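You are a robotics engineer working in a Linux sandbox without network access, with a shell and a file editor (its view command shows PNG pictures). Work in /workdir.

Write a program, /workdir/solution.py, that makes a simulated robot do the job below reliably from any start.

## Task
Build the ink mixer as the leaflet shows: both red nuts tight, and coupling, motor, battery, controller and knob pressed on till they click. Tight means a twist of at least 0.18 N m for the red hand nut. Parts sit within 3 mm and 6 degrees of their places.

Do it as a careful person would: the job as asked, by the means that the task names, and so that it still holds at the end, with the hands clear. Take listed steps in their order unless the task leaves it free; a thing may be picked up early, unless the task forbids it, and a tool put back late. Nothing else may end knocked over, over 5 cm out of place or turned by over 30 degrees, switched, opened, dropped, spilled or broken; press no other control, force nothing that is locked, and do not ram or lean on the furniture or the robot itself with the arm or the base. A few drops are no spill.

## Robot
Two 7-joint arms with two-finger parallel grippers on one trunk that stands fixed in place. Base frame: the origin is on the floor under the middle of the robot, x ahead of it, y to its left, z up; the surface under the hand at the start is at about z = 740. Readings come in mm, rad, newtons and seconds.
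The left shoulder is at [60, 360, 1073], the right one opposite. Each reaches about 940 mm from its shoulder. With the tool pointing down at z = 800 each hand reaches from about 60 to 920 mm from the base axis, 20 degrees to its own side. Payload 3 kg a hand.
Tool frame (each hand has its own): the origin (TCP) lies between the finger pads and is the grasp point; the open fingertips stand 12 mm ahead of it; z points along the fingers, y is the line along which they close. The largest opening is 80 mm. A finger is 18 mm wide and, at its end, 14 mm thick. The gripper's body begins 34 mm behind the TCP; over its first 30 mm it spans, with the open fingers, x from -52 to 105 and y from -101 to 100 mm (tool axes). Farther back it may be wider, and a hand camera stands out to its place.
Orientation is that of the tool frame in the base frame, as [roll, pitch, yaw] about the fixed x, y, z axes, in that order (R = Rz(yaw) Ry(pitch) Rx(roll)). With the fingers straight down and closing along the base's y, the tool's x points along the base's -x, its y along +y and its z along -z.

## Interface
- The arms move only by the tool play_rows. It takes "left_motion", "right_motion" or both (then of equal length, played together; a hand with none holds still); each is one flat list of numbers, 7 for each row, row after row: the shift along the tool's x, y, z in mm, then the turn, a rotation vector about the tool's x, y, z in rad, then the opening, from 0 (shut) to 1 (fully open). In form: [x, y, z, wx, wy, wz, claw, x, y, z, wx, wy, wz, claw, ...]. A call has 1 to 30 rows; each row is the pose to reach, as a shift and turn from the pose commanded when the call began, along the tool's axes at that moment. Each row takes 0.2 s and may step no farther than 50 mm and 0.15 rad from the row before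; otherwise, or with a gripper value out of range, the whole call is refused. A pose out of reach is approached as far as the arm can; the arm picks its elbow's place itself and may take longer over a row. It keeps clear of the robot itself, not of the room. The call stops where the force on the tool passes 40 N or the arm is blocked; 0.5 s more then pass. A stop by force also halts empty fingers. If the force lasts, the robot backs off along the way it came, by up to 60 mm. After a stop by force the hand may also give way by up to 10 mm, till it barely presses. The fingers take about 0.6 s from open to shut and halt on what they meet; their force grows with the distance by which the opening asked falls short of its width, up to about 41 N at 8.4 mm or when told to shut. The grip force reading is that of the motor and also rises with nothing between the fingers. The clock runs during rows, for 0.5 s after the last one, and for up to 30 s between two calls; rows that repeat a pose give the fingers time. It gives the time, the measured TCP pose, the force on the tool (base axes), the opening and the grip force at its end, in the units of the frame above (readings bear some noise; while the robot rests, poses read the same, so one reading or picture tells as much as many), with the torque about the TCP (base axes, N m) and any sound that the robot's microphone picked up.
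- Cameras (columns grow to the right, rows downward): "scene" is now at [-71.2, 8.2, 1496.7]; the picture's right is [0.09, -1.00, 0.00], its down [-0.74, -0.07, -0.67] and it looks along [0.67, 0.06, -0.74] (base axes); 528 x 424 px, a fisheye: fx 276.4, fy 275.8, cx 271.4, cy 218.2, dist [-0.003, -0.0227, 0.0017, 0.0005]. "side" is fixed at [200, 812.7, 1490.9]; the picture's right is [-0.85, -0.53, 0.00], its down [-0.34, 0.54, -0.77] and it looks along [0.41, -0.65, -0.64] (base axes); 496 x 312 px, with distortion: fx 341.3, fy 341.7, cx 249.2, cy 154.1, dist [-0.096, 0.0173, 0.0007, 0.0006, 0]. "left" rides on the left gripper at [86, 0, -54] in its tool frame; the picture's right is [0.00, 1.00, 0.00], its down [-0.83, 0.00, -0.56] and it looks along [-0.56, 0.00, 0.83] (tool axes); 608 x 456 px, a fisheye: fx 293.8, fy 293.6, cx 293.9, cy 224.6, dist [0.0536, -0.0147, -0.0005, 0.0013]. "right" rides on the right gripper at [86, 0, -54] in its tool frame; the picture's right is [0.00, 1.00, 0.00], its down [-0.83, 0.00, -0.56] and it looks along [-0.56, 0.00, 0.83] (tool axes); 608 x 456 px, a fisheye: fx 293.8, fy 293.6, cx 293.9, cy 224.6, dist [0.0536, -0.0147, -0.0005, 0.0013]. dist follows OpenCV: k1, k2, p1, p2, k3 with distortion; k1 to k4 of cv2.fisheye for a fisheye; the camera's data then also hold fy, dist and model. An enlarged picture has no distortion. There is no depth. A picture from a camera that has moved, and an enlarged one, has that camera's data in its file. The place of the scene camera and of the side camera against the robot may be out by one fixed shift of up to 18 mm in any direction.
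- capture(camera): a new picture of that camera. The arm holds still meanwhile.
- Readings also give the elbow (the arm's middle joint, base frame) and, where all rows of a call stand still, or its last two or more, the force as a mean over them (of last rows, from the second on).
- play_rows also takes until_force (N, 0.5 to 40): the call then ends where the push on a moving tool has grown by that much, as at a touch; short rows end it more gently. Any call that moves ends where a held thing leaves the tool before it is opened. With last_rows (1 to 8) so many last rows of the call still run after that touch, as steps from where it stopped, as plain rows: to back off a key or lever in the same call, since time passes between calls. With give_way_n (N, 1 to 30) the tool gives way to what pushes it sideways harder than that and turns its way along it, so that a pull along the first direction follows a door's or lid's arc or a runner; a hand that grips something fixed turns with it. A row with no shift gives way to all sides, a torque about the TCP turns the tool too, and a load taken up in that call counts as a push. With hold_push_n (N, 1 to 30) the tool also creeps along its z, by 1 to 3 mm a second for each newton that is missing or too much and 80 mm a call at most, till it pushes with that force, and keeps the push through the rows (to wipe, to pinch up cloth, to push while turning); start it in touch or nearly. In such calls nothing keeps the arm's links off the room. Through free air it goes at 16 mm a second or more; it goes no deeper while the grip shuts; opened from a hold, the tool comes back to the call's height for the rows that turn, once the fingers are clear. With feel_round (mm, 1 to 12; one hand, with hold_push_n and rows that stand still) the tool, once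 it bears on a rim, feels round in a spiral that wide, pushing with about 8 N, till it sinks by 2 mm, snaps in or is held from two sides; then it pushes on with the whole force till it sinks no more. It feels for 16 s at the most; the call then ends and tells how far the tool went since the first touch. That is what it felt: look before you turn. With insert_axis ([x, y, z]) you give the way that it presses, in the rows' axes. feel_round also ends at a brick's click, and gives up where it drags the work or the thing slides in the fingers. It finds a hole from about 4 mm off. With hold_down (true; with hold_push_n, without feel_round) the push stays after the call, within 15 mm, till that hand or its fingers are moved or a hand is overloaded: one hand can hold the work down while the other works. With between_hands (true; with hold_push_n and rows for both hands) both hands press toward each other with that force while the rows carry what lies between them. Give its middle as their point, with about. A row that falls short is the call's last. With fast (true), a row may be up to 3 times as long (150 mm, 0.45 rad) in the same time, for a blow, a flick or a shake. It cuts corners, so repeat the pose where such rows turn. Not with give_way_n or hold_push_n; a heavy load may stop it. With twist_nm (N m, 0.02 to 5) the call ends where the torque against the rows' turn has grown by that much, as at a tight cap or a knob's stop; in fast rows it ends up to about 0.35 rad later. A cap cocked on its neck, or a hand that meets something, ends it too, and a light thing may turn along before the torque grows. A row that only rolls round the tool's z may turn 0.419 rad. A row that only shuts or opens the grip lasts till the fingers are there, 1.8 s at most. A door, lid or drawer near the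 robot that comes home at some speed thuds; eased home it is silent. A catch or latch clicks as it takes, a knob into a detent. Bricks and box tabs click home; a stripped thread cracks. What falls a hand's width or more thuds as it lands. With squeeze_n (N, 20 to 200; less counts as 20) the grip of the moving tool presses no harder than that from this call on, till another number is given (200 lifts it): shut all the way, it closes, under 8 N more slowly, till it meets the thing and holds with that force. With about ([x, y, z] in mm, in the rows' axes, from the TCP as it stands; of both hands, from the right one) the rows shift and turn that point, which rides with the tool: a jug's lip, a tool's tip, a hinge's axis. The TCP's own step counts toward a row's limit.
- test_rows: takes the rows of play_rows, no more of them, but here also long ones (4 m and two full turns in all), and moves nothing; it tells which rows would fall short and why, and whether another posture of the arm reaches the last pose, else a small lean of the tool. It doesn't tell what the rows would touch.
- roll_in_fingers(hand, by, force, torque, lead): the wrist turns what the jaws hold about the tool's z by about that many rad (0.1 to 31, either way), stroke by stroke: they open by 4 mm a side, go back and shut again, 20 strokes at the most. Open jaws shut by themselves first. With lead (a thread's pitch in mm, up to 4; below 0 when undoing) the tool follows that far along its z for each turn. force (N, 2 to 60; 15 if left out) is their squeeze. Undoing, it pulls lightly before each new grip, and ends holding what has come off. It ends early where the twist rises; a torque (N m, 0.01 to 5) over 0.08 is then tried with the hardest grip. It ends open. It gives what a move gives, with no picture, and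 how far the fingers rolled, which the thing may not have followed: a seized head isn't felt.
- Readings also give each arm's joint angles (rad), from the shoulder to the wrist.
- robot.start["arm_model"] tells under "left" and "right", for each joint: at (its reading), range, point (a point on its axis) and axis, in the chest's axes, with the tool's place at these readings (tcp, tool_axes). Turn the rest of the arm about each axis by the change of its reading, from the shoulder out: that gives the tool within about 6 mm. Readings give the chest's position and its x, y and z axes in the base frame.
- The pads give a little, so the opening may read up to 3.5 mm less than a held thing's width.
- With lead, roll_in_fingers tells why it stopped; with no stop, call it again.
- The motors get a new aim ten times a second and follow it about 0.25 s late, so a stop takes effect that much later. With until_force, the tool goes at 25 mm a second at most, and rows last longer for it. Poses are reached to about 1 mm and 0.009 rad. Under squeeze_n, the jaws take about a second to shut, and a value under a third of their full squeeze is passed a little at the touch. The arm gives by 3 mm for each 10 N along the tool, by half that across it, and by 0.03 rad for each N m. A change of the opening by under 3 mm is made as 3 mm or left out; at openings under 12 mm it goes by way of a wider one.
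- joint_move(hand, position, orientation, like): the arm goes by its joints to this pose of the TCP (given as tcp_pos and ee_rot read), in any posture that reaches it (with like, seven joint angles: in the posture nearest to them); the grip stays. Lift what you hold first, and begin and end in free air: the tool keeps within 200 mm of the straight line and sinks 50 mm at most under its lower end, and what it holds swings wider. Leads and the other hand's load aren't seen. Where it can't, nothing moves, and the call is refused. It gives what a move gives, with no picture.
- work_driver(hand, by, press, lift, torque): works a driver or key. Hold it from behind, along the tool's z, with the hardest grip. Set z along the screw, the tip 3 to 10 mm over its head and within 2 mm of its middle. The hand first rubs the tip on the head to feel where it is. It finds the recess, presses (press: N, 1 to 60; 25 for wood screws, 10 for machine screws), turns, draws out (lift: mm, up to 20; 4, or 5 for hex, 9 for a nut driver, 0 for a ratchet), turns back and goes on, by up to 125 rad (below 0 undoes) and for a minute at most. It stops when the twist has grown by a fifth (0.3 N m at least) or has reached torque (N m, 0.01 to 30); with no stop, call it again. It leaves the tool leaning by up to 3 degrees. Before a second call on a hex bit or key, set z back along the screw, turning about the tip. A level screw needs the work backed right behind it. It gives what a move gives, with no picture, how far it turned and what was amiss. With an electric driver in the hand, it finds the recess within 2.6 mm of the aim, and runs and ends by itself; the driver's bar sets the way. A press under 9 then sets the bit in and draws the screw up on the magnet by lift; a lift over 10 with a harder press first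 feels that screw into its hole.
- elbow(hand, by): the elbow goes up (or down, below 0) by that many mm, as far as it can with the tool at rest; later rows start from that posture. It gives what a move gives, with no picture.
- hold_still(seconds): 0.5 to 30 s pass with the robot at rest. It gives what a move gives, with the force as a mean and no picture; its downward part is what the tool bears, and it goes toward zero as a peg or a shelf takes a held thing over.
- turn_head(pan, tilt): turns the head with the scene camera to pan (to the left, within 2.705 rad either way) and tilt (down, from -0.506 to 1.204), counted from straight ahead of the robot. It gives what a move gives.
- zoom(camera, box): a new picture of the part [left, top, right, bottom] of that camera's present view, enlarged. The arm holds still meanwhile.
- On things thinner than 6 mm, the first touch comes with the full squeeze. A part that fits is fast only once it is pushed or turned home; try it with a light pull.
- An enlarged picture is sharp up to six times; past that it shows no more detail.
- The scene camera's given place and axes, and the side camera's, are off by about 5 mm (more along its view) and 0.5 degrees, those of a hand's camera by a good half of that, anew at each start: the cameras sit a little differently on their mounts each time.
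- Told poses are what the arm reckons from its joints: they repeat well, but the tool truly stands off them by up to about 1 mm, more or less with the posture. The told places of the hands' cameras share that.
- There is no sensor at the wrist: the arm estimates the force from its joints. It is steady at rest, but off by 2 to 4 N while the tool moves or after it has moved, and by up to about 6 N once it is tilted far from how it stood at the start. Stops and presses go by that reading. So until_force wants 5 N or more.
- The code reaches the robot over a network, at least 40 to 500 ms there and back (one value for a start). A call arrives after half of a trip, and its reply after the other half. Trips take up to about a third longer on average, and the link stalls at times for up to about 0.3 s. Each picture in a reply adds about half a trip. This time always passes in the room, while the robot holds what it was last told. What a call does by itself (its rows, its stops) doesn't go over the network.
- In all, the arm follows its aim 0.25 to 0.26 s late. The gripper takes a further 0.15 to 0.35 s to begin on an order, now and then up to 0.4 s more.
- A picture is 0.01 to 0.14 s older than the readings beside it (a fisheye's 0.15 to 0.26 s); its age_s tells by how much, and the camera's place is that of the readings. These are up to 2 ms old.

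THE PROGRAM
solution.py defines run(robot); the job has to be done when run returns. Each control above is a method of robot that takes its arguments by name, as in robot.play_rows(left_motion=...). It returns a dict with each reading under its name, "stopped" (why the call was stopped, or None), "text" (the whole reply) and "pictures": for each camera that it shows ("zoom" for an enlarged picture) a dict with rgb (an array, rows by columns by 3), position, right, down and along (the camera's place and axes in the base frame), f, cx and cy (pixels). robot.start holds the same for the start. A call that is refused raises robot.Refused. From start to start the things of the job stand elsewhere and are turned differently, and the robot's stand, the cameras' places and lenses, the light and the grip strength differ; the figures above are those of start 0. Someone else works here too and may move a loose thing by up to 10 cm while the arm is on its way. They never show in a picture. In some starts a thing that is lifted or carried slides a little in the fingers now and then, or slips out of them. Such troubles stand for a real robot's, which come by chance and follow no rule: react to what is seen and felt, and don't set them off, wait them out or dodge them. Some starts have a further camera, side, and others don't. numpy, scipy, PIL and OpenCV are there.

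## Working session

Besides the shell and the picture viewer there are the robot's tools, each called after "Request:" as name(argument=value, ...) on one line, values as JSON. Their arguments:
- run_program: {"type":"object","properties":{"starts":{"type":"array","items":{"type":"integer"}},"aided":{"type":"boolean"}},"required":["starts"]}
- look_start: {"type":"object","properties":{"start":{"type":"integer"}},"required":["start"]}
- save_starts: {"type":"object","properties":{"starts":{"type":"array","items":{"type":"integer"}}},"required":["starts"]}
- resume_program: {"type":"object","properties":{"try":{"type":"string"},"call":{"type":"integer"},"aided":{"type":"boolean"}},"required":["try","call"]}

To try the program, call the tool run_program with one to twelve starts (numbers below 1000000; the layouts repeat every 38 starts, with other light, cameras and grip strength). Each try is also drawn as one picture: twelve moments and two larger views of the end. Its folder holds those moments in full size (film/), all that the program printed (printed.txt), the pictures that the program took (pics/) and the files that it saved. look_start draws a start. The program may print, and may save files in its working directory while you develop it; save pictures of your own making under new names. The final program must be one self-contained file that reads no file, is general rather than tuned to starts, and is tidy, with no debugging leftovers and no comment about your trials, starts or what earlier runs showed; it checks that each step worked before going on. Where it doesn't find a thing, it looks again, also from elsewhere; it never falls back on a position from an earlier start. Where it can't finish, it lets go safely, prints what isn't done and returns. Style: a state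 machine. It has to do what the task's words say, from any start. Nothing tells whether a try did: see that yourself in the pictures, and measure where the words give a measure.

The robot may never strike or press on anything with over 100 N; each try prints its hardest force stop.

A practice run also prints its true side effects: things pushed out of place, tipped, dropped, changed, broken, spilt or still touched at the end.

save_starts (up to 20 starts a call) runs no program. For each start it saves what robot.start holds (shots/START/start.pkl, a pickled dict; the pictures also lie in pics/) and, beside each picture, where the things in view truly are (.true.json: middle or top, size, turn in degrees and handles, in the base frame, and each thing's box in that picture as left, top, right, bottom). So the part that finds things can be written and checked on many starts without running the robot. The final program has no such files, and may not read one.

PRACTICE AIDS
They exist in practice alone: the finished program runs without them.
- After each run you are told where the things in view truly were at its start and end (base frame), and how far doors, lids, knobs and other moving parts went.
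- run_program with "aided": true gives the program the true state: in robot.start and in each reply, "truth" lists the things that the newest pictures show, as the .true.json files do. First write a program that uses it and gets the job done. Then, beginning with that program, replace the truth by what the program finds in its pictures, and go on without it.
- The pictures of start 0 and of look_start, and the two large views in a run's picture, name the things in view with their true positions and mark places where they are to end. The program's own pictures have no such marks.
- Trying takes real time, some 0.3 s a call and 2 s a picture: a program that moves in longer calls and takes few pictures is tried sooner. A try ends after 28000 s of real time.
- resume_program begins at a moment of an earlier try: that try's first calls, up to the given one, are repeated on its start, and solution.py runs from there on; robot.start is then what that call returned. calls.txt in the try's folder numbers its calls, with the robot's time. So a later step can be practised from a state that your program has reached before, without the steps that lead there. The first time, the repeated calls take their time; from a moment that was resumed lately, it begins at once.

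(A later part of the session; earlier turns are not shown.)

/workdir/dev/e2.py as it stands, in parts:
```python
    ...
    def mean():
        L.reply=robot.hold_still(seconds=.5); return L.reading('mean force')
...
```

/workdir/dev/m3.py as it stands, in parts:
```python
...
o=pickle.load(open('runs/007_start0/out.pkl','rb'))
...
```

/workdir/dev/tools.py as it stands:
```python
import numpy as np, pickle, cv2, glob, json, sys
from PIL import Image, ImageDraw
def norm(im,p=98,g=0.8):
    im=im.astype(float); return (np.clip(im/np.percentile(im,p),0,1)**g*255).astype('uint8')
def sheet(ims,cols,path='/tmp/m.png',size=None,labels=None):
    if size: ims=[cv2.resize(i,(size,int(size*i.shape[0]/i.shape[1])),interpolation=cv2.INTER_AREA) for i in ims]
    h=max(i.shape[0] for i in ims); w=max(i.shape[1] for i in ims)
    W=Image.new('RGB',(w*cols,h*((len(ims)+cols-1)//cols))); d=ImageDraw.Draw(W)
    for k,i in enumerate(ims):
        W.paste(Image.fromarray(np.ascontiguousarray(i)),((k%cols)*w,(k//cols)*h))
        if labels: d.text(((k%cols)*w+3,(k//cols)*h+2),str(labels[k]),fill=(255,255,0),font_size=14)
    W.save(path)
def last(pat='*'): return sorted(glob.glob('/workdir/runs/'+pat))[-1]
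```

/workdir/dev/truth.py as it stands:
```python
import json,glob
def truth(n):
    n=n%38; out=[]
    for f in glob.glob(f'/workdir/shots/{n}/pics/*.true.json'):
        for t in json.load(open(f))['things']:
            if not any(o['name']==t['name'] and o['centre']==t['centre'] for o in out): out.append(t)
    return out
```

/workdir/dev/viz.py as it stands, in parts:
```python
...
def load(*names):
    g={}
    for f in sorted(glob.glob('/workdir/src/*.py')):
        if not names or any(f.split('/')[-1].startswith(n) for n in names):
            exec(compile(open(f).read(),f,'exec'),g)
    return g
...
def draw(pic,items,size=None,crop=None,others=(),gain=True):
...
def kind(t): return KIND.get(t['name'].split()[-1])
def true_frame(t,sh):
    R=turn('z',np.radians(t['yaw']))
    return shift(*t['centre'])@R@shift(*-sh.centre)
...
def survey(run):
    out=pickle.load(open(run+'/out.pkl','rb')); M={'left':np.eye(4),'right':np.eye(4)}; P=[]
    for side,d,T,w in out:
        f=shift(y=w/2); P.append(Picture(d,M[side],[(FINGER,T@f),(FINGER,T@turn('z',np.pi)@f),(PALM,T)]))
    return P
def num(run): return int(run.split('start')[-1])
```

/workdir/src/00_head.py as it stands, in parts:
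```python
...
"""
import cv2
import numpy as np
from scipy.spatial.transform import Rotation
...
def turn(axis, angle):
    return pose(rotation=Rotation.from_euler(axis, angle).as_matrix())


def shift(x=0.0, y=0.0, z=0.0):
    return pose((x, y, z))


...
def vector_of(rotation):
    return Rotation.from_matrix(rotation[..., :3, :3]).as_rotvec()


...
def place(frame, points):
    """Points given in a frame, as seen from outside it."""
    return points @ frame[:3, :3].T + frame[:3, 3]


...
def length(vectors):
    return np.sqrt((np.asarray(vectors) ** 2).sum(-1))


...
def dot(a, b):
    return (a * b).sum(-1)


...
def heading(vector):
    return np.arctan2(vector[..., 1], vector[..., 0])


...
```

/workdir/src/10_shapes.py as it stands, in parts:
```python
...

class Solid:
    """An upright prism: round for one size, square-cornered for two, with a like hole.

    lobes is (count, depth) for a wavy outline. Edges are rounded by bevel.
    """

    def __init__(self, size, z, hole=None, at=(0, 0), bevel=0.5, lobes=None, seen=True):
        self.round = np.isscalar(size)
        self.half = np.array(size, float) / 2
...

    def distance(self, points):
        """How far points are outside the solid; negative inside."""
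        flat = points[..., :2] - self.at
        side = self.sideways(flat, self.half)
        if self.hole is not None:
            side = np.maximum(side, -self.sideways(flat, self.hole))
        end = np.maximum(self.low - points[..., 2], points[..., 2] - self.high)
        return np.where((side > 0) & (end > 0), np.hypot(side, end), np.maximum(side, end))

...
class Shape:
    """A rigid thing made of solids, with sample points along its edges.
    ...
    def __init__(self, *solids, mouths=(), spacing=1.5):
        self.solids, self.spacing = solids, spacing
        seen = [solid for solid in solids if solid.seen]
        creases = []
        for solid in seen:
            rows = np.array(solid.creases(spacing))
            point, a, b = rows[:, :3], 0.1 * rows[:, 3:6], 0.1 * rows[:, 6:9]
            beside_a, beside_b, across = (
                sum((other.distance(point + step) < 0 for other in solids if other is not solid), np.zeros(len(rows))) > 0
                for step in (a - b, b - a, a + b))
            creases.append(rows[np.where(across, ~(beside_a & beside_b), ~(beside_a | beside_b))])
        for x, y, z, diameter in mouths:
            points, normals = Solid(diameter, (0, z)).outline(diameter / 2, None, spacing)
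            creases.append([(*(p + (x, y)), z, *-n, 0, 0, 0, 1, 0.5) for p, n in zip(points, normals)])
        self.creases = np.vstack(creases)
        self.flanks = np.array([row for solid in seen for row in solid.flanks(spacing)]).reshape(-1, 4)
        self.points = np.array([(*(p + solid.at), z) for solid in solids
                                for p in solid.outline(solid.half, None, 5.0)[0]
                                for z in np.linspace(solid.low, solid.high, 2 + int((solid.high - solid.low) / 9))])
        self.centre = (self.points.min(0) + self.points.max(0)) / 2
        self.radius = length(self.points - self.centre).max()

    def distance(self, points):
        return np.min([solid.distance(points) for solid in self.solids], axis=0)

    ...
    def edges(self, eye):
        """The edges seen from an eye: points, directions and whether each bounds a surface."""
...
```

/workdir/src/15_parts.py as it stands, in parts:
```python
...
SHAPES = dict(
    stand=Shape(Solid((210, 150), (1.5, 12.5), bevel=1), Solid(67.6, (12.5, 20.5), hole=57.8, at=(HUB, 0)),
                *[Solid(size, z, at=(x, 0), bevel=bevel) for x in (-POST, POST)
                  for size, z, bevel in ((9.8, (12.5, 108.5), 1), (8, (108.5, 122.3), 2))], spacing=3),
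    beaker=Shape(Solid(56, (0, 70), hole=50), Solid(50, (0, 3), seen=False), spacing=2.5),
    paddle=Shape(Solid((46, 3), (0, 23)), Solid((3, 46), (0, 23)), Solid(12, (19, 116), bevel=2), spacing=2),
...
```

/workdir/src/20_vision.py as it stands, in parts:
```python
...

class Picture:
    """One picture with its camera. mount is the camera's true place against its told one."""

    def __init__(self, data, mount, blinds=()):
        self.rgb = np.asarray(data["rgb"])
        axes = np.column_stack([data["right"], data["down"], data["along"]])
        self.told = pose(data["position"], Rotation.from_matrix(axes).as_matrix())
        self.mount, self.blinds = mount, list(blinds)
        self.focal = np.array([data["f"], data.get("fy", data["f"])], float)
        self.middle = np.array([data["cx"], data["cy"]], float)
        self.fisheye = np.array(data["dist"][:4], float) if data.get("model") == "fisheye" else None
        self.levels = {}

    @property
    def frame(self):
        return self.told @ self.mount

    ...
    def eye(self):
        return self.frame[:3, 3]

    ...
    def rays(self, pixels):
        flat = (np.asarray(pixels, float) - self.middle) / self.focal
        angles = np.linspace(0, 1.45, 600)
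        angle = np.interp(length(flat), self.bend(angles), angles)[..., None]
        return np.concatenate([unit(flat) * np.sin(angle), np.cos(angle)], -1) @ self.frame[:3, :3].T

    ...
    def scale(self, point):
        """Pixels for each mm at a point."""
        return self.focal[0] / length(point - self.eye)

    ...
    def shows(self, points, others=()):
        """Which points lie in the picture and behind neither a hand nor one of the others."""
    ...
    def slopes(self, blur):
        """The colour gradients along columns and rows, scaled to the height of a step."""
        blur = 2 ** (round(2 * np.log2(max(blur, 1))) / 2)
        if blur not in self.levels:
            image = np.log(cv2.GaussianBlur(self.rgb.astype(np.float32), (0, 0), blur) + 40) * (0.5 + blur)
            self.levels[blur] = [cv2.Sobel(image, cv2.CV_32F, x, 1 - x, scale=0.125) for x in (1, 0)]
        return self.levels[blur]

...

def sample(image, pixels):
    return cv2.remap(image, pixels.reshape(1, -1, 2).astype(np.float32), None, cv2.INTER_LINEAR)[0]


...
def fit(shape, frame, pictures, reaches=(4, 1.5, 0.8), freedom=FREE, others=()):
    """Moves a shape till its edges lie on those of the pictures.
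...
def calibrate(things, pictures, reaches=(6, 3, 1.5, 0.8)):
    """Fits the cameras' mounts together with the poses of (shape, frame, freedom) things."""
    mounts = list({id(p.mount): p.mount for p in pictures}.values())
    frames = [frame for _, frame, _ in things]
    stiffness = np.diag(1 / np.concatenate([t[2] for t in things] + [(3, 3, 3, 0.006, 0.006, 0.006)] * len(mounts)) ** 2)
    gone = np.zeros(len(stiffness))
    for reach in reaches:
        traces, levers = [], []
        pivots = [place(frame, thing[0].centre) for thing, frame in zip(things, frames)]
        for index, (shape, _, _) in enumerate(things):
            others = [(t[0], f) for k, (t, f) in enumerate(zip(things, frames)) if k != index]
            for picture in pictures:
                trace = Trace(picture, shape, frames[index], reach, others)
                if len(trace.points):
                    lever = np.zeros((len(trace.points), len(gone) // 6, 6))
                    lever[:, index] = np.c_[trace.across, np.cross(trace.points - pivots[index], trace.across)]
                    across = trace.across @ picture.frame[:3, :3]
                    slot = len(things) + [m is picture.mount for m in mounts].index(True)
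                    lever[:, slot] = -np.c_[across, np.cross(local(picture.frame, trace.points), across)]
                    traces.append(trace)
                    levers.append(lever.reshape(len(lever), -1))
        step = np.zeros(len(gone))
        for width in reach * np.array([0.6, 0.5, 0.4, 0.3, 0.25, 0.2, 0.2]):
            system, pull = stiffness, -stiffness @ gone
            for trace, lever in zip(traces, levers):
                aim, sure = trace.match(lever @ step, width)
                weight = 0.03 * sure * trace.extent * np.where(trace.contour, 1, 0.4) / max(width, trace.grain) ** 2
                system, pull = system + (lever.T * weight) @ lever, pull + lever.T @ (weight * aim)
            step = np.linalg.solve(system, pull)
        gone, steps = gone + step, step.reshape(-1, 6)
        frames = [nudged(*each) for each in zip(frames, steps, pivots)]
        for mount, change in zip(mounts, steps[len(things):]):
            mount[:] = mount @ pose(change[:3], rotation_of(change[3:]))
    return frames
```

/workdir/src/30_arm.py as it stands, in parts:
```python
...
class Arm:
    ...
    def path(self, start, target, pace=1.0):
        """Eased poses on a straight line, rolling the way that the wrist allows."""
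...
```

View /tmp/m.png

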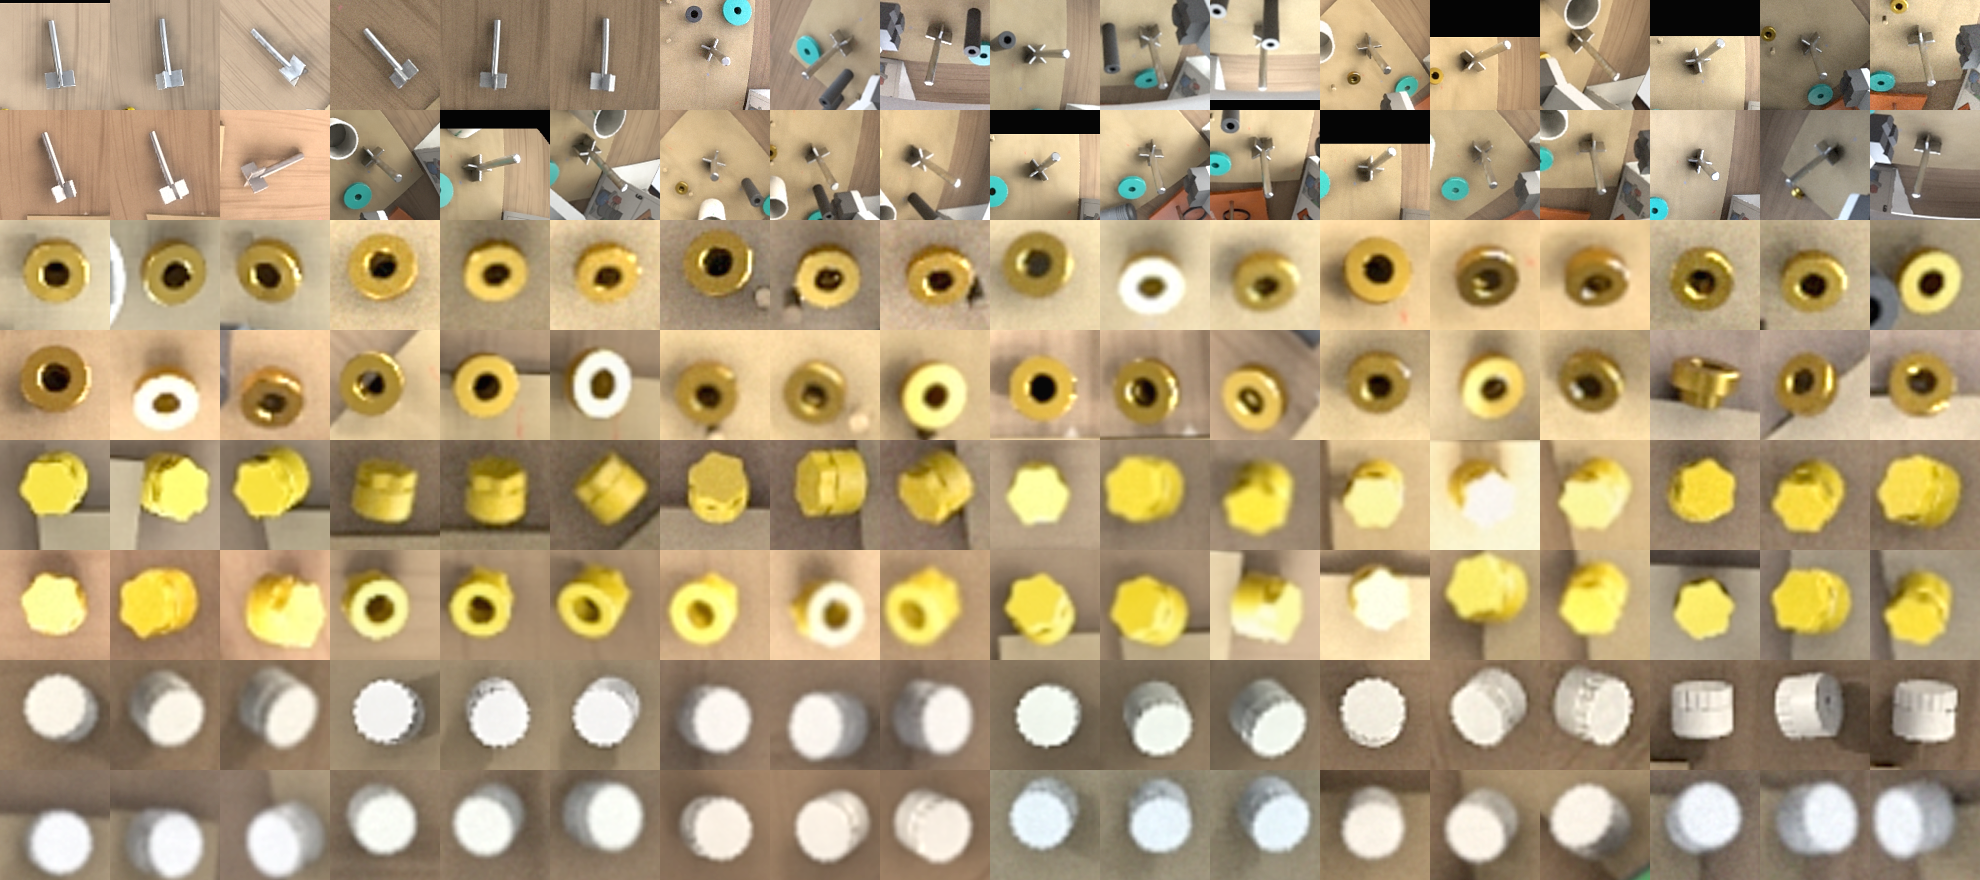

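View /tmp/m2.png

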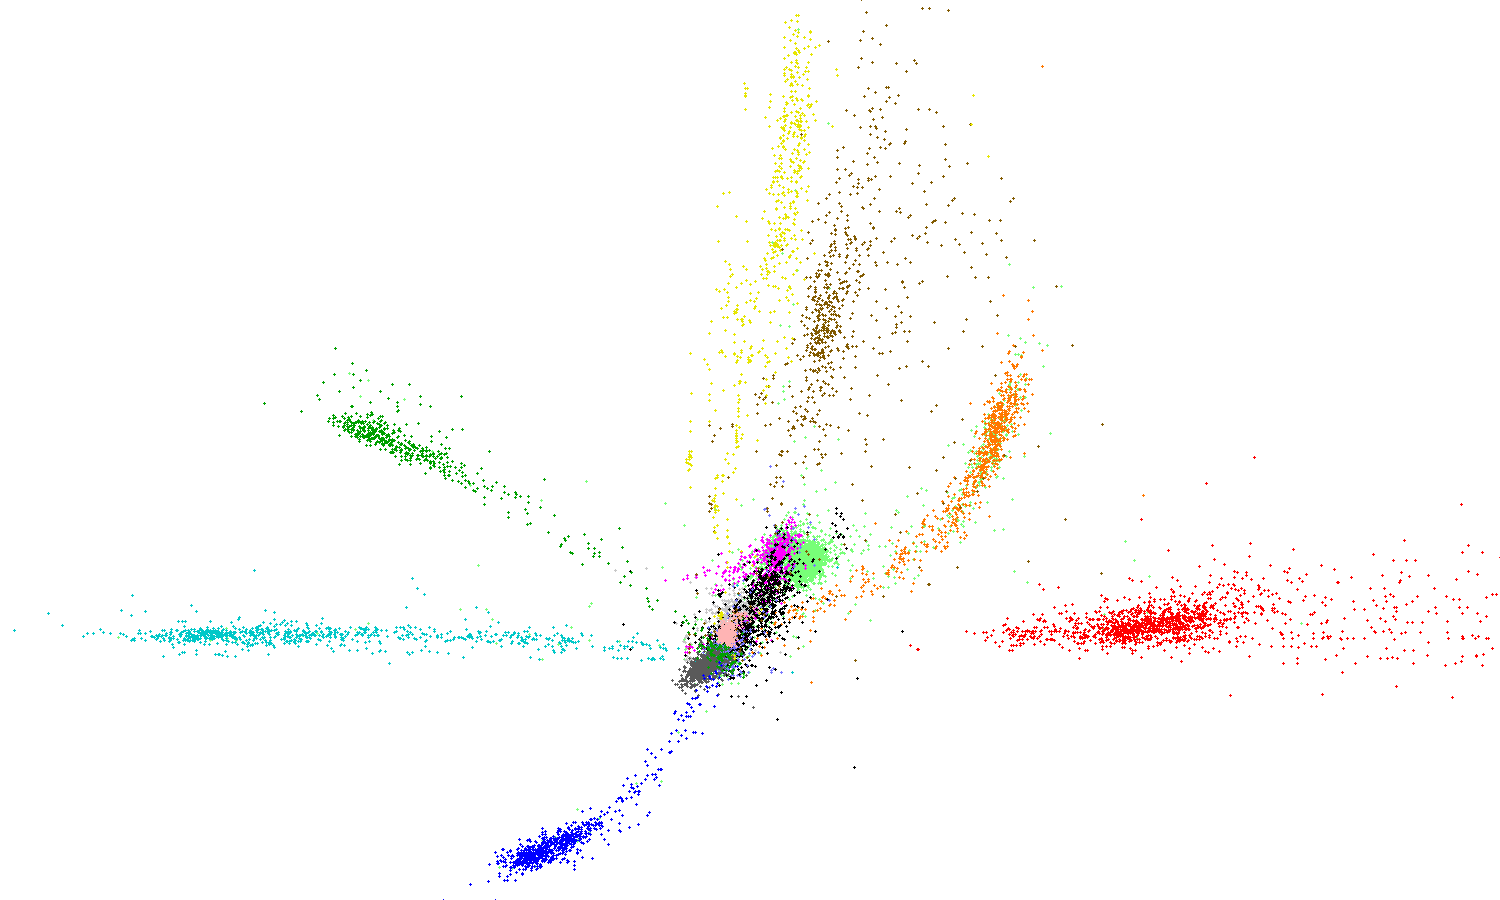

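```bash
cd /workdir && python3 - <<'E'
import re
s=open('src/10_shapes.py').read()
s=s.replace('''        self.radius = length(self.points - self.centre).max()
''','''        self.radius = length(self.points - self.centre).max()
        random = np.random.default_rng(0).uniform(self.points.min(0), self.points.max(0), (4000, 3))
        self.inside = random[np.argsort(self.distance(random).clip(-2), kind="stable")[:12]]
''')
s=s.replace('''    def distance(self, points):
        return np.min([solid''','''    @cached_property
    def sketches(self):
        """For each of the SIGHTS, a few edge points with their directions."""
        sketches = []
        for sight in SIGHTS:
            points, along, contour = self.edges(self.centre + (250 + self.radius) * sight)
            total = np.cumsum(length(np.cross(along, sight)) * np.where(contour, 1, 0.5))
            sketches.append(np.c_[points, along][np.searchsorted(total, (np.arange(48) + 0.5) / 48 * total[-1])])
        return np.array(sketches, np.float32)

    def distance(self, points):
        return np.min([solid''')
s=s.replace('''class Solid:''','''def spiral(count):
    """Directions spread evenly over the sphere."""
    z, angle = (np.arange(count) + 0.5) * 2 / count - 1, np.arange(count) * 2.39996
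    return np.c_[np.sqrt(1 - z * z) * np.cos(angle), np.sqrt(1 - z * z) * np.sin(angle), z]


SIGHTS = spiral(300)


class Solid:''',1)
open('src/10_shapes.py','w').write(s)
s=open('src/00_head.py').read()
s=s.replace('import cv2\n','from functools import cached_property\n\nimport cv2\n')
open('src/00_head.py','w').write(s)
E
cat > dev/m7.py <<'E'
import sys; sys.path.insert(0,'/workdir/dev')
from viz import *
out=pickle.load(open('runs/006_start0/out.pkl','rb'))
ims=[]
for h,t,d,r in out:
    if kind(t) in('motor','coupling','knob','bush','nut','battery'):
        p=Picture(d,np.eye(4)); ims.append(draw(p,[],320,(np.array(t['centre']),SHAPES[kind(t)].radius*1.25)))
out=pickle.load(open('runs/007_start0/out.pkl','rb')); print(type(out), [ (k,len(v)) for k,v in out.items()] if isinstance(out,dict) else [o[0] for o in out])
sheet(ims,6)
E
python3 dev/m7.py; cat dev/m3.py; cat dev/dims.py | head -60
```

```text
from dims import *
o=pickle.load(open('runs/007_start0/out.pkl','rb'))
def mk(d):
    p=Picture.__new__(Picture); p.__dict__.update(d); return p
ps=[mk(d) for d in o['motor']]; sh=SHAPES['motor']
c=[shift(614,288,772)@turn('z',np.radians(84+a))@turn('y',np.pi/2)@shift(z=-42) for a in (0,90,180,270)]
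fs=[fit(sh,x,ps,reaches=(6,3,1.5,.8)) for x in c]; print([(round(f.share,2),round(f.evidence)) for f in fs])
f=max(fs,key=lambda f:f.evidence); print(f.frame.round(2))
b=lambda d:Shape(Solid(48,(0,32),hole=d['i'],bevel=1),Solid(46,(32,79),seen=False),Solid(d['t'],(d['c'],84)),*[Solid(48,z) for z in [(32,d['g0']-d['w']/2)]+[(d['g0']+k*d['p']+d['w']/2,d['g0']+(k+1)*d['p']-d['w']/2) for k in range(3)]+[(d['g0']+3*d['p']+d['w']/2,d['c'])]],spacing=2)
sh,frs=fitdims('motor',[(p,f.frame) for p in ps],b,dict(i=34,t=38,c=79,g0=51,w=2,p=5.3))
sheet([draw(p,[(sh,x)]) for p,x in zip(ps,frs)],3,size=500)
from viz import *
from scipy.spatial import cKDTree
B={}
B['stand']=(lambda d:Shape(Solid((210,150),(0,d['t']),bevel=1.5),Solid(d['ro'],(d['t'],d['rz']),hole=d['ri'],at=(d['rx'],0)),*[Solid(s,z,at=(x,0)) for x in (d['p0'],d['p1']) for s,z in ((d['pd'],(d['t'],d['pz'])),(d['sd'],(d['pz'],d['top'])))],spacing=2),dict(t=12,ro=67,rz=19,ri=57.4,rx=-10,p0=-75,p1=75,pd=10,pz=110,sd=8,top=123))
B['beaker']=(lambda d:Shape(Solid(56,(0,d['h']),hole=d['i'],bevel=.3),Solid(d['i'],(0,3),seen=False)),dict(i=50,h=70))
B['paddle']=(lambda d:Shape(Solid((d['w'],d['t']),(0,d['h'])),Solid((d['t'],d['w']),(0,d['h'])),Solid(d['d'],(d['z'],116),bevel=2)),dict(w=46,t=3,h=24,d=12,z=20))
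B['lid']=(lambda d:Shape(Solid(58,(d['z'],16),hole=d['i']),Solid(d['o'],(0,d['z']),hole=d['i'])),dict(z=6,i=15,o=48))
B['spacer']=(lambda d:Shape(Solid(24,(0,d['h']),hole=d['i'])),dict(i=11.5,h=88))
B['bridge']=(lambda d:Shape(Solid((186,d['w']),(0,d['t'])),Solid((d['cw'],152),(0,d['t']),at=(d['x'],0)),Solid(d['ro'],(d['t'],d['rz']),hole=d['ri'],at=(d['x'],0)),
   Solid((d['bx'],d['by']),(d['t'],d['bz']),hole=(d['bix'],d['biy']),at=(d['x'],d['b'])),Solid((d['cx'],d['cy']),(d['t'],d['cz']),hole=(d['cix'],d['ciy']),at=(d['x'],d['c'])),
   mouths=[(d['h0'],0,d['t'],d['hd']),(d['h1'],0,d['t'],d['hd']),(d['x'],0,d['t'],d['md'])],spacing=2),dict(w=32,t=10,cw=58,x=-10,ro=56,rz=15,ri=49.4,bx=57,by=37,bz=17,bix=51,biy=31,b=55,cx=47,cy=37,cz=17,cix=41,ciy=31,c=-55,h0=-75,h1=75,hd=11.5,md=18))
B['bush']=(lambda d:Shape(Solid(28,(d['z'],17),hole=d['i']),Solid(d['o'],(0,d['z']),hole=d['i']),spacing=1),dict(z=8,i=13,o=17))
B['nut']=(lambda d:Shape(Solid(28,(d['z'],18),hole=d['i'],lobes=(6,d['l'])),Solid(d['o'],(0,d['z']),hole=d['i']),spacing=1),dict(z=5,i=8,l=2.4,o=18))
B['coupling']=(lambda d:Shape(Solid(24,(0,d['z']),hole=13),Solid(d['o'],(d['z'],19),lobes=(6,d['l'])),spacing=1),dict(z=11,o=23.5,l=2))
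B['controller']=(lambda d:Shape(Solid((40,30),(0,d['z']),bevel=1),Solid(d['d'],(d['z'],d['h']),at=(d['x'],0),bevel=1.5),spacing=1),dict(z=22,d=6,h=31,x=0))
B['knob']=(lambda d:Shape(Solid(24,(0,d['z']),hole=6),Solid(d['o'],(d['z'],18)),spacing=1),dict(z=11,o=23.2))
B['battery']=(lambda d:Shape(Solid((50,30),(0,d['z']),bevel=1),Solid((d['x'],d['y']),(d['z'],40),bevel=1)),dict(z=36,x=46,y=26))
def fitdims(k,views,build=None,d=None):
    if build is None: build,d=B[k]
    d=dict(d); keys=list(d); frs=[v[1] for v in views]
    for reach in (2.5,1.5,1,.8,.6,.6):
        sh=build(d); var=[build({**d,q:d[q]+.11}) for q in keys]
        n=len(keys)+6*len(views); A=np.diag(np.r_[np.ones(len(keys))*2,np.tile([.01,.01,.01,3e4,3e4,1],len(views))]); b=np.zeros(n); Ls=[];ts=[]
        for j,(pic,_) in enumerate(views):
            frs[j]=fit(sh,frs[j],[pic],reaches=(reach*1.5,reach),freedom=(5,5,5,.01,.01,.1)).frame
            t=Trace(pic,sh,frs[j],reach,()); L=np.zeros((len(t.points),n))
            for i,v in enumerate(var):
                P=place(frs[j],v.edges(local(frs[j],pic.eye))[0]); dd,ix=cKDTree(P).query(t.points)
                L[:,i]=np.where(dd<.2,dot(P[ix]-t.points,t.across)/.11,0)
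            L[:,len(keys)+6*j:len(keys)+6*j+6]=np.c_[t.across,np.cross(t.points-place(frs[j],sh.centre),t.across)]
            Ls.append(L);ts.append(t)
        st=np.zeros(n)
        for w in (.5,.4,.3,.3):
            S=A.copy();b=np.zeros(n)
            for t,L in zip(ts,Ls):
                aim,sure=t.match(L@st,w*reach); W=sure*t.extent*np.where(t.contour,1,.3)
                S+=(L.T*W)@L; b+=L.T@(W*aim)
            st=np.linalg.solve(S,b)
        for i,q in enumerate(keys): d[q]+=st[i]
        for j in range(len(views)): frs[j]=nudged(frs[j],st[len(keys)+6*j:len(keys)+6*j+6],place(frs[j],sh.centre))
    sh=build(d)
    print(k,{q:round(float(v),2) for q,v in d.items()},[round(float(fit(sh,f,[v[0]],reaches=(.8,)).share),2) for v,f in zip(views,frs)])
    return sh,frs
if __name__=='__main__':
    o=pickle.load(open('runs/006_start0/out.pkl','rb')); ims=[]
    for k in B:
        sh=B[k][0](B[k][1]); views=[]
        for i,(h,t,p,r) in enumerate(o):
            if t=='cal' or kind(t)!=k or i==30: continue
            pic=Picture(p,np.eye(4)); fr=true_frame(t,sh)
            if k=='battery':
                c=[shift(*t['centre'])@turn('z',np.radians(t['yaw']))@turn('x',a)@shift(*-sh.centre) for a in (np.pi/2,-np.pi/2)]
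            else: c=[fr]
            f=max((fit(sh,x,[pic],reaches=(6,3,1.5,.8),freedom=(10,10,10,.01,.01,.2)) for x in c),key=lambda f:f.evidence)
            views.append((pic,f.frame))
        sh,frs=fitdims(k,views)
        if k in('stand','bridge'): ims+=[draw(v[0],[(sh,f)]) for v,f in zip(views,frs)][:2]
        if k in('nut','coupling'): ims+=[draw(views[1][0],[(sh,frs[1])])]
    sheet(ims,3)Traceback (most recent call last):
  File "/workdir/dev/m7.py", line 6, in <module>
    if kind(t) in('motor','coupling','knob','bush','nut','battery'):
       ~~~~^^^
  File "/workdir/dev/viz.py", line 24, in kind
    def kind(t): return KIND.get(t['name'].split()[-1])
                                 ~^^^^^^^^
TypeError: string indices must be integers, not 'str'
```

View /tmp/m.png

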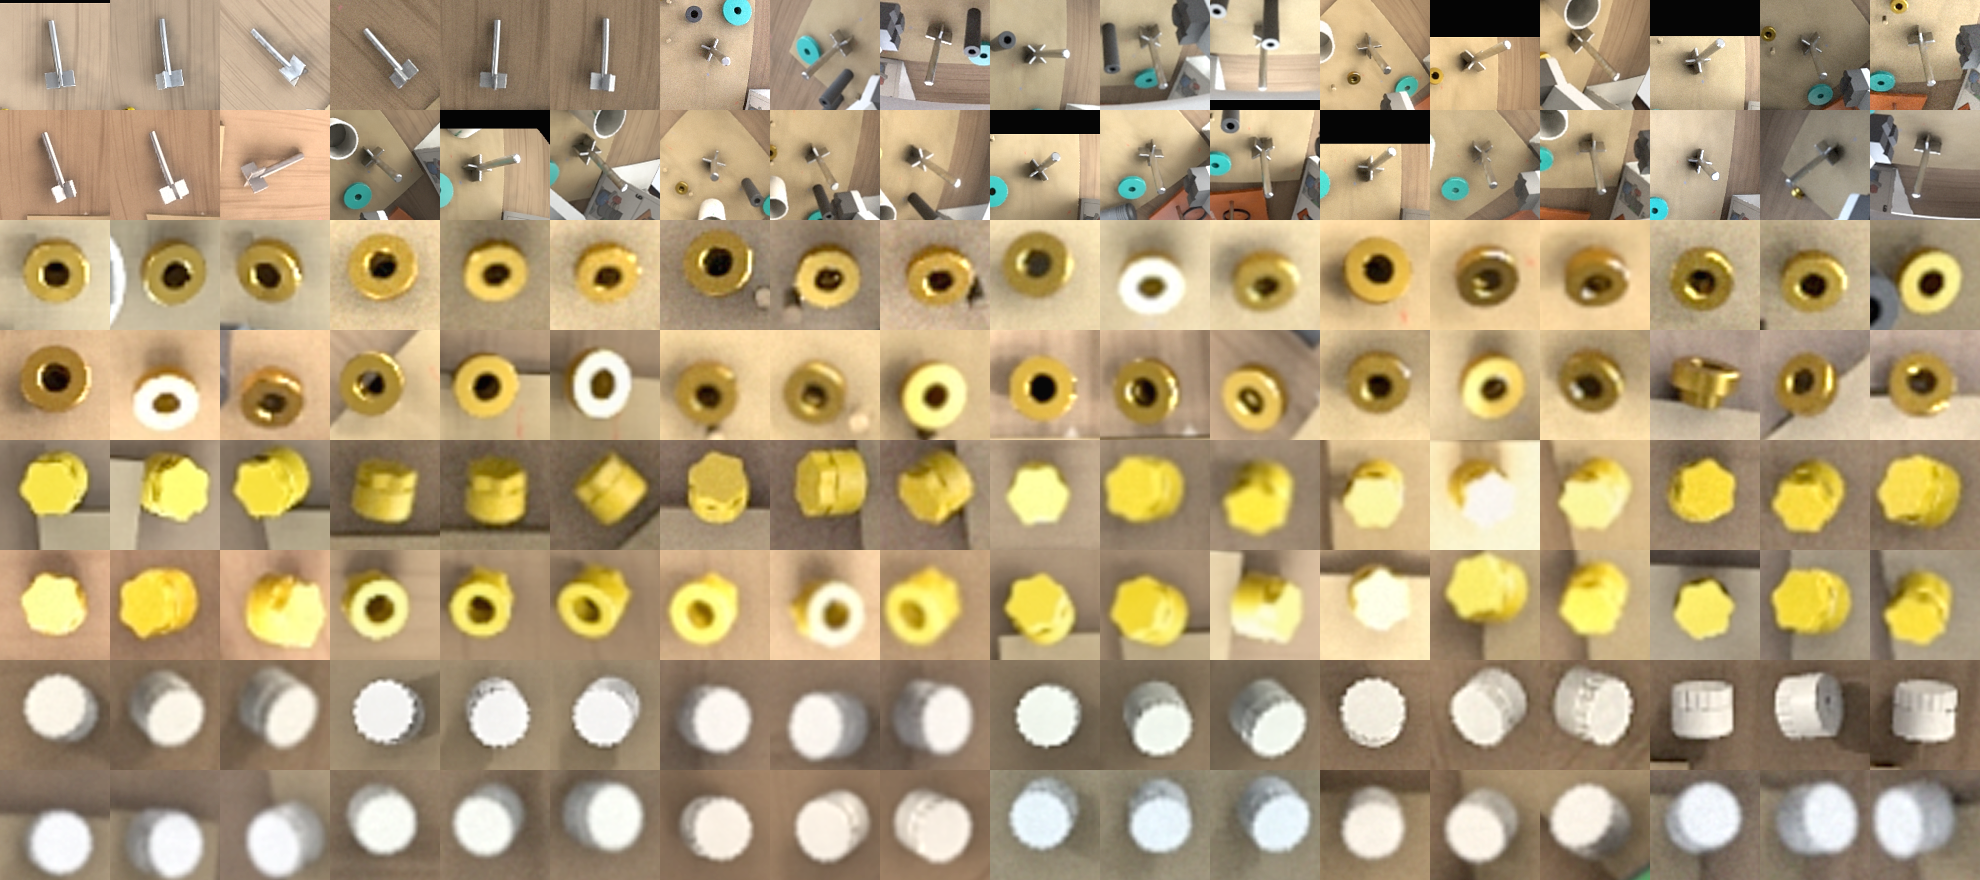

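```bash
cd /workdir && cat > src/15_parts.py <<'E'


# ------------------------------------------------------------------ the parts

class Kind:
    """A kind of part.

    tint is its colour against grey as log(r / g), log(g / b); None for a mirror.
    period is the turn about its axis that leaves it the same (0: any turn).
    rests are the ways in which it can lie, as (tilt, turn about its axis) in degrees.
    """

    def __init__(self, shape, tint, period=0, rests=((0, 0), (90, 0), (180, 0))):
        self.shape, self.period, self.rests = shape, np.radians(period), rests
        self.tint = None if tint is None else np.array(tint, np.float32)

    def stances(self, rests, step):
        """Poses on the level z = 0 round the origin, whose points lie about a step apart."""
        shape, stances = self.shape, []
        for tilt, spin in rests:
            frame = turn("x", np.radians(tilt)) @ turn("z", np.radians(spin)) @ shift(*-shape.centre)
            points = place(frame, shape.points)
            period = 2 * np.pi if tilt % 180 else self.period
            count = max(1, int(np.ceil(period * 0.8 * length(points[:, :2]).max() / step)))
            stances += [shift(z=-points[:, 2].min()) @ turn("z", period * k / count) @ frame for k in range(count)]
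        return np.array(stances)


POST, HUB = 75.0, -10.0
GREY = (0.0, 0.0)
LEVEL = ((0, 0),)
BOX = ((0, 0), (90, 0), (90, 90), (180, 0))
KINDS = dict(
    board=Kind(Shape(Solid((340, 300), (0, 8)), spacing=8), (0.12, 0.24), 180, LEVEL),
    peg=Kind(Shape(Solid(8, (0, 15))), None, 0, LEVEL),
    stand=Kind(Shape(Solid((210, 150), (0, 12.5), bevel=1), Solid(67.6, (12.5, 20.5), hole=57.8, at=(HUB, 0)),
                     *[Solid(size, z, at=(x, 0), bevel=bevel) for x in (-POST, POST)
                       for size, z, bevel in ((9.8, (12.5, 108.5), 1), (8, (108.5, 122.3), 2))], spacing=3),
               (0.66, 0.51), 360, LEVEL),
    beaker=Kind(Shape(Solid(56, (0, 70), hole=50), Solid(50, (0, 3), seen=False), spacing=2.5), (0.02, 0.04)),
    paddle=Kind(Shape(Solid((46, 3), (0, 23)), Solid((3, 46), (0, 23)), Solid(12, (19, 116), bevel=2), spacing=2),
                None, 90, ((0, 0), (97, 45))),
    lid=Kind(Shape(Solid(58, (6, 16), hole=15.2), Solid(48, (0, 6), hole=15.2), spacing=2), (-1.08, 0.0)),
    spacer=Kind(Shape(Solid(24, (0, 88), hole=11), spacing=2), (0.03, 0.0), 0, ((0, 0), (90, 0))),
    bridge=Kind(Shape(Solid((186, 32), (0, 10)), Solid((62, 152), (0, 10), at=(HUB, 0)),
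                      Solid(55.2, (10, 15.5), hole=49.2, at=(HUB, 0)),
                      Solid((57, 37), (10, 17), hole=(51.2, 31.2), at=(HUB, 56)),
                      Solid((47, 37), (10, 17), hole=(41.2, 31.2), at=(HUB, -56)),
                      mouths=((-POST, 0, 10, 10.4), (POST, 0, 10, 10.4), (HUB, 0, 10, 18.4)), spacing=3),
                (-0.01, -0.07), 360, LEVEL),
    bush=Kind(Shape(Solid(28, (8, 17), hole=13), Solid(17.6, (0, 8), hole=13)), (0.3, 0.9), 0, ((0, 0), (60, 0), (180, 0))),
    nut=Kind(Shape(Solid(28, (6, 18), hole=8, lobes=(6, 2.5)), Solid(17, (0, 6), hole=8)), (1.08, 0.02), 60),
    coupling=Kind(Shape(Solid(24, (0, 12), hole=12.5), Solid(23.8, (12, 19), lobes=(6, 1.8))), (0.14, 1.17), 60),
    motor=Kind(Shape(Solid(48, (0, 32), hole=32.4, bevel=1), Solid(46, (32, 79), seen=False), Solid(38, (79, 84)),
                     *[Solid(48, z) for z in ((32, 50.1), (50.3, 55.4), (55.6, 60.7), (60.9, 66), (66.2, 79))], spacing=2.5),
               (-0.05, -0.1)),
    battery=Kind(Shape(Solid((50, 30), (0, 36), bevel=1), Solid((46, 26), (36, 40), bevel=1), spacing=2), (-0.78, 0.53), 180, BOX),
    controller=Kind(Shape(Solid((40, 30), (0, 22), bevel=1), Solid(6, (22, 31), bevel=1.5)), (-0.43, -0.61), 180, BOX),
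    knob=Kind(Shape(Solid(24, (0, 11.2), hole=6.4), Solid(23.5, (11.2, 18))), GREY),
)

FINGER = Shape(Solid((18, 15), (-7, 12), at=(0, 7.5)), Solid((19, 15), (-15, -5), at=(0, 14.5)),
               Solid((21, 15), (-34, -14), at=(0, 19.5)), spacing=4)
PALM = Shape(Solid((42, 204), (-104, -34)), spacing=8)
E
python3 - <<'E'
s=open('/workdir/src/20_vision.py').read()
s=s.replace('''class Picture:
    """One picture with its camera. mount is the camera's true place against its told one."""

    def __init__(self, data, mount, blinds=()):''','''class Camera:
    """What is learnt about a camera: its true place against its told one, and how it shows grey."""

    def __init__(self):
        self.mount, self.grey = np.eye(4), np.zeros(2, np.float32)


class Picture:
    """One picture. blinds are the (shape, frame) of the hand's parts in it."""

    PAD = 60

    def __init__(self, data, camera, blinds=()):''')
s=s.replace("self.mount, self.blinds = mount, list(blinds)","self.camera, self.blinds = camera, list(blinds)")
s=s.replace("return self.told @ self.mount","return self.told @ self.camera.mount")
s=s.replace("        self.levels = {}\n","        self.levels, self.votes = {}, {}\n")
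s=s.replace("mounts = list({id(p.mount): p.mount for p in pictures}.values())","cameras = list(dict.fromkeys(p.camera for p in pictures))")
s=s.replace("* len(mounts))","* len(cameras))")
s=s.replace("slot = len(things) + [m is picture.mount for m in mounts].index(True)","slot = len(things) + cameras.index(picture.camera)")
s=s.replace('''        for mount, change in zip(mounts, steps[len(things):]):
            mount[:] = mount @ pose''','''        for camera, change in zip(cameras, steps[len(things):]):
            camera.mount = camera.mount @ pose''')
s=s.replace('''

def sample(image''','''
    @cached_property
    def clear(self):
        """A mask of the pixels that show the room."""
        rows, columns = self.rgb.shape[:2]
        pixels = np.mgrid[2:columns:4, 2:rows:4].T
        points = self.eye + 200 * self.rays(pixels.reshape(-1, 2))
        return cv2.resize(self.shows(points).reshape(pixels.shape[:2]).astype(np.uint8), (columns, rows)) > 0

    def tints(self):
        logs = np.log(cv2.GaussianBlur(self.rgb.astype(np.float32), (0, 0), 1.0) + 5)
        return logs[..., :2] - logs[..., 1:] - self.camera.grey

    def likeness(self, tint):
        """How well each pixel bears a tint, paled by glare or not, from 0 to 1."""
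        tints = self.tints()
        depth = np.clip(tints @ tint / (tint @ tint + 1e-9), 0.6, 1.5)[..., None]
        return np.exp(-0.5 * (length(tints - depth * tint) / (0.08 + 0.1 * length(tint) * depth[..., 0])) ** 2)

    def ballot(self, image):
        """Values from 0 to 1 as votes for or against, with a blank margin and none where the room is hidden."""
        return np.pad(((image - 0.4) * 100).astype(np.int8) * self.clear, self.PAD)

    def edge_votes(self, spread):
        """For eight directions, whether an edge runs that way within some pixels of each pixel."""
        if spread not in self.votes:
            x, y = self.slopes(spread / 2.5)
            xx, xy, yy = dot(x, x), dot(x, y), dot(y, y)
            disc = cv2.getStructuringElement(cv2.MORPH_ELLIPSE, (2 * int(spread * 0.6) + 1,) * 2)
            layers = []
            for angle in np.arange(8) * np.pi / 8:
                along = np.float32(np.cos(2 * angle)) * (xx - yy) / 2 + np.float32(np.sin(2 * angle)) * xy
                step = np.maximum(np.sqrt(np.abs((xx + yy) / 2 - along)) - 1.5 * np.sqrt(np.abs((xx + yy) / 2 + along)), 0) ** 2
                layers.append(self.ballot(cv2.GaussianBlur(cv2.dilate(step / (step + 0.05 ** 2), disc), (0, 0), spread / 2.5)))
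            self.votes[spread] = np.array(layers)
        return self.votes[spread]


def sample(image''')
s+='''

def poll(kind, frames, offsets, picture, spread):
    """The picture's votes for each pose at each offset, and how many of the pose's points have a say."""
    shape, pad = kind.shape, picture.PAD
    votes, voters = np.zeros((len(frames), len(offsets)), np.float32), np.zeros(len(frames), np.float32)
    centres = frames[:, :3, :3] @ shape.centre + frames[:, :3, 3]
    middles = picture.pixels(centres)
    weights = np.clip((picture.scale(centres) - 0.45) / 0.4, 0, 1)
    chosen = np.flatnonzero(picture.frames(middles, -0.5 * shape.radius) & (weights > 0))
    if not len(chosen):
        return votes, voters
    layers = picture.edge_votes(int(np.clip(2 ** round(np.log2(spread * np.median(picture.scale(centres[chosen])))), 2, 16)))
    if kind.tint is not None:
        layers = np.concatenate([layers, picture.ballot(picture.likeness(kind.tint))[None]])
    rows, columns = layers.shape[1:]
    clear = np.pad(picture.clear, pad)
    for some in np.array_split(chosen, 1 + len(chosen) * len(offsets) // 20000):
        turned, origins = frames[some, :3, :3].transpose(0, 2, 1), frames[some, None, :3, 3]
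        sketch = shape.sketches[((turned @ (picture.eye - centres[some])[..., None])[..., 0] @ SIGHTS.T).argmax(1)]
        points = sketch[..., :3] @ turned + origins
        pixels = picture.pixels(points)
        layer = np.rint(heading(picture.pixels(points + sketch[..., 3:] @ turned) - pixels) * 8 / np.pi).astype(int) % 8
        if kind.tint is not None:
            pixels = np.concatenate([pixels, picture.pixels(shape.inside @ turned + origins)], 1)
            layer = np.c_[layer, np.full((len(some), len(shape.inside)), 8)]
        x, y = np.moveaxis(np.rint(pixels + pad).clip(0, (columns - 1, rows - 1)).astype(int), -1, 0)
        moves = np.rint(picture.pixels(centres[some, None] + offsets) - middles[some, None]).astype(np.int32) @ (1, columns)
        places = ((layer * rows + y) * columns + x).astype(np.int32)[:, :, None] + moves.astype(np.int32)[:, None]
        votes[some] = layers.take(places, mode="clip").sum(1, dtype=np.int16) * weights[some, None] / 100 / x.shape[1]
        voters[some] = clear[y, x].mean(1) * weights[some]
    return votes, voters


def search(kind, stances, spots, step, pictures, count, apart):
    """The likeliest poses among the stances, tried on a grid of 6 x 6 steps round each spot."""
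    frames = np.repeat(stances[None], len(spots), 0)
    frames[..., :3, 3] += spots[:, None]
    frames = frames.reshape(-1, 4, 4)
    offsets = (np.mgrid[:6, :6, :1].reshape(3, -1).T - (2.5, 2.5, 0)) * step
    votes, voters = 0, 0.7
    for picture in pictures:
        more = poll(kind, frames, offsets, picture, 0.7 * step)
        votes, voters = votes + more[0], voters + more[1]
    scores = votes.max(1) / voters
    frames[:, :3, 3] += offsets[votes.argmax(1)]
    found = []
    while len(found) < count and scores.max() > -0.3:
        found.append(frames[scores.argmax()])
        scores[~apart(frames, found[-1])] = -1
    return found
'''
open('/workdir/src/20_vision.py','w').write(s)
s=open('/workdir/dev/viz.py').read()
s=s.replace("M={'left':np.eye(4),'right':np.eye(4)}","M={'left':Camera(),'right':Camera()}")
s=s.replace("    return P\n","""    for c in M.values(): c.grey=np.median(np.vstack([p.tints()[p.clear][::7] for p in P if p.camera is c]),0)-np.float32((.19,.21))
    return P
SHAPES={k:v.shape for k,v in KINDS.items()}
""")
open('/workdir/dev/viz.py','w').write(s)
E
cat > dev/m8.py <<'E'
import sys,time; sys.path.insert(0,'/workdir/dev')
from viz import *
for r in sys.argv[1:]:
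    P=survey(r); T=truth(num(r))
    g=np.mgrid[384:950:24,-470:760:24].reshape(2,-1).T
    for k,K in KINDS.items():
        if k in('peg',): continue
        t0=time.time(); sh=K.shape
        if k=='board':
            st=np.array([turn('z',a) for a in np.radians(np.arange(-10,10.1,2))]); spots=np.c_[g,np.full(len(g),740.)]
        else:
            st=K.stances(K.rests,6); spots=np.c_[g,np.full(len(g),744.)]
        cen=lambda F:F[...,:3,:3]@sh.centre+F[...,:3,3]
        F=search(K,st,spots,4,P,4,lambda A,b:length((cen(A)-cen(b))[:,:2])>max(20,sh.radius*.6)); t1=time.time()
        fs=[fit(sh,f,P,reaches=(6,3,1.5)) for f in F]
        tc=[np.array(t['centre']) for t in T if kind(t)==k or (k=='board' and 'board' in t['name'])]
        print(k,len(st),'%.1f %.1f'%(t1-t0,time.time()-t1),' '.join('[%s s%.2f e%.0f]'%(('%.0f'%min(length(cen(f.frame)-c) for c in tc)) if tc else '?',f.share,f.evidence) for f in fs))
E
python3 dev/m8.py runs/010_start26
```

```text
board 11 2.3 0.2 [591 s0.46 e474] [3 s0.44 e340] [302 s0.32 e-360] [894 s0.30 e-323]
stand 107 16.7 0.4 [3 s0.33 e-631] [148 s0.18 e-2062] [95 s0.17 e-1668] [97 s0.17 e-2094]
beaker 40 5.5 0.2 [6 s0.43 e51] [995 s0.50 e107] [1016 s0.35 e-70] [577 s0.29 e-214]
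paddle 57 6.7 0.2 [290 s0.29 e-179] [4 s0.31 e-205] [363 s0.25 e-290] [428 s0.25 e-274]
lid 28 4.4 0.2 [6 s0.42 e33] [446 s0.40 e-7] [210 s0.40 e-2] [868 s0.31 e-97]
spacer 40 5.6 0.1 [4 s0.42 e17] [6 s0.42 e25] [903 s0.48 e82] [939 s0.45 e37]
bridge 79 11.5 0.4 [3 s0.43 e326] [64 s0.23 e-1959] [80 s0.19 e-2756] [455 s0.19 e-1490]
bush 16 2.3 0.2 [6 s0.44 e24] [251 s0.34 e-64] [1113 s0.33 e-39] [1092 s0.28 e-80]
nut 18 3.0 0.1 [6 s0.35 e-41] [379 s0.42 e10] [588 s0.37 e-23] [350 s0.41 e6]
coupling 17 2.9 0.1 [249 s0.42 e11] [5 s0.40 e2] [984 s0.35 e-26] [1010 s0.42 e12]
motor 43 6.2 0.4 [498 s0.27 e-625] [8 s0.38 e-86] [875 s0.35 e-129] [495 s0.26 e-600]
battery 72 9.3 0.2 [5 s0.49 e111] [205 s0.36 e-55] [920 s0.29 e-147] [259 s0.30 e-198]
controller 61 8.6 0.2 [3 s0.34 e-91] [79 s0.44 e43] [433 s0.44 e32] [434 s0.41 e8]
knob 15 2.5 0.1 [1 s0.35 e-34] [413 s0.38 e-10] [725 s0.35 e-28] [731 s0.42 e13]
```

```bash
cd /workdir && cat > dev/m9.py <<'E'
import sys,time; sys.path.insert(0,'/workdir/dev')
from viz import *
r=sys.argv[1]
P=survey(r); T=truth(num(r))
th=[(SHAPES[kind(t)],true_frame(t,SHAPES[kind(t)]),(5,5,.3,.001,.001,.05) if kind(t)=='stand' else (5,5,3,.02,.02,.1)) for t in T if kind(t) in('stand','bridge','beaker','lid','controller') and t['tilt']<2]
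F=calibrate(th,P)
for c in dict.fromkeys(p.camera for p in P): print(c.mount[:3,3].round(2),(vector_of(c.mount)*1000).round(1))
for (sh,f0,_),f in zip(th,F):
    print((f[:3,3]-f0[:3,3]).round(1),[ (round(p.scale(f[:3,3]),2),round(float(fit(sh,f,[p],(1.5,),freedom=(.01,)*3+(1e-4,)*3).share),2)) for p in P if p.shows(place(f,sh.points)).mean()>.3])
sheet([draw(p,[(t[0],f) for t,f in zip(th,F)]) for p in P[4:6]+P[10:]],2,size=900)
E
python3 dev/m9.py runs/010_start26
```

```text
[ 6.22  1.6  -1.07] [ 0.3 -2.1 -3.7]
[3.24 1.39 3.74] [-1.7 -3.2  1.1]
[-0.4  0.5  0. ] [(np.float64(0.59), 0.63), (np.float64(0.77), 0.69), (np.float64(0.86), 0.78), (np.float64(0.54), 0.64), (np.float64(0.78), 0.67), (np.float64(0.84), 0.74)]
[ 0.3  0.3 -0.2] [(np.float64(0.59), 0.61), (np.float64(0.71), 0.62), (np.float64(0.79), 0.72), (np.float64(0.93), 0.76), (np.float64(0.54), 0.88), (np.float64(0.5), 0.56)]
[-0.1  0.6 -1.1] [(np.float64(0.65), 0.76), (np.float64(0.66), 0.91), (np.float64(0.68), 0.72), (np.float64(0.8), 0.68), (np.float64(0.9), 0.68), (np.float64(0.67), 0.74), (np.float64(0.42), 0.66), (np.float64(0.62), 0.48)]
[-0.  -0.  -1.4] [(np.float64(0.44), 0.66), (np.float64(0.54), 0.69), (np.float64(0.78), 0.64), (np.float64(0.61), 0.69), (np.float64(0.65), 0.67), (np.float64(0.79), 0.59), (np.float64(0.8), 0.65)]
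[-0.1  0.7 -0.7] [(np.float64(0.51), 0.71), (np.float64(0.58), 0.75), (np.float64(0.87), 0.79), (np.float64(0.74), 0.71), (np.float64(0.63), 0.7), (np.float64(0.65), 0.7), (np.float64(0.94), 0.64), (np.float64(0.94), 0.73)]
```

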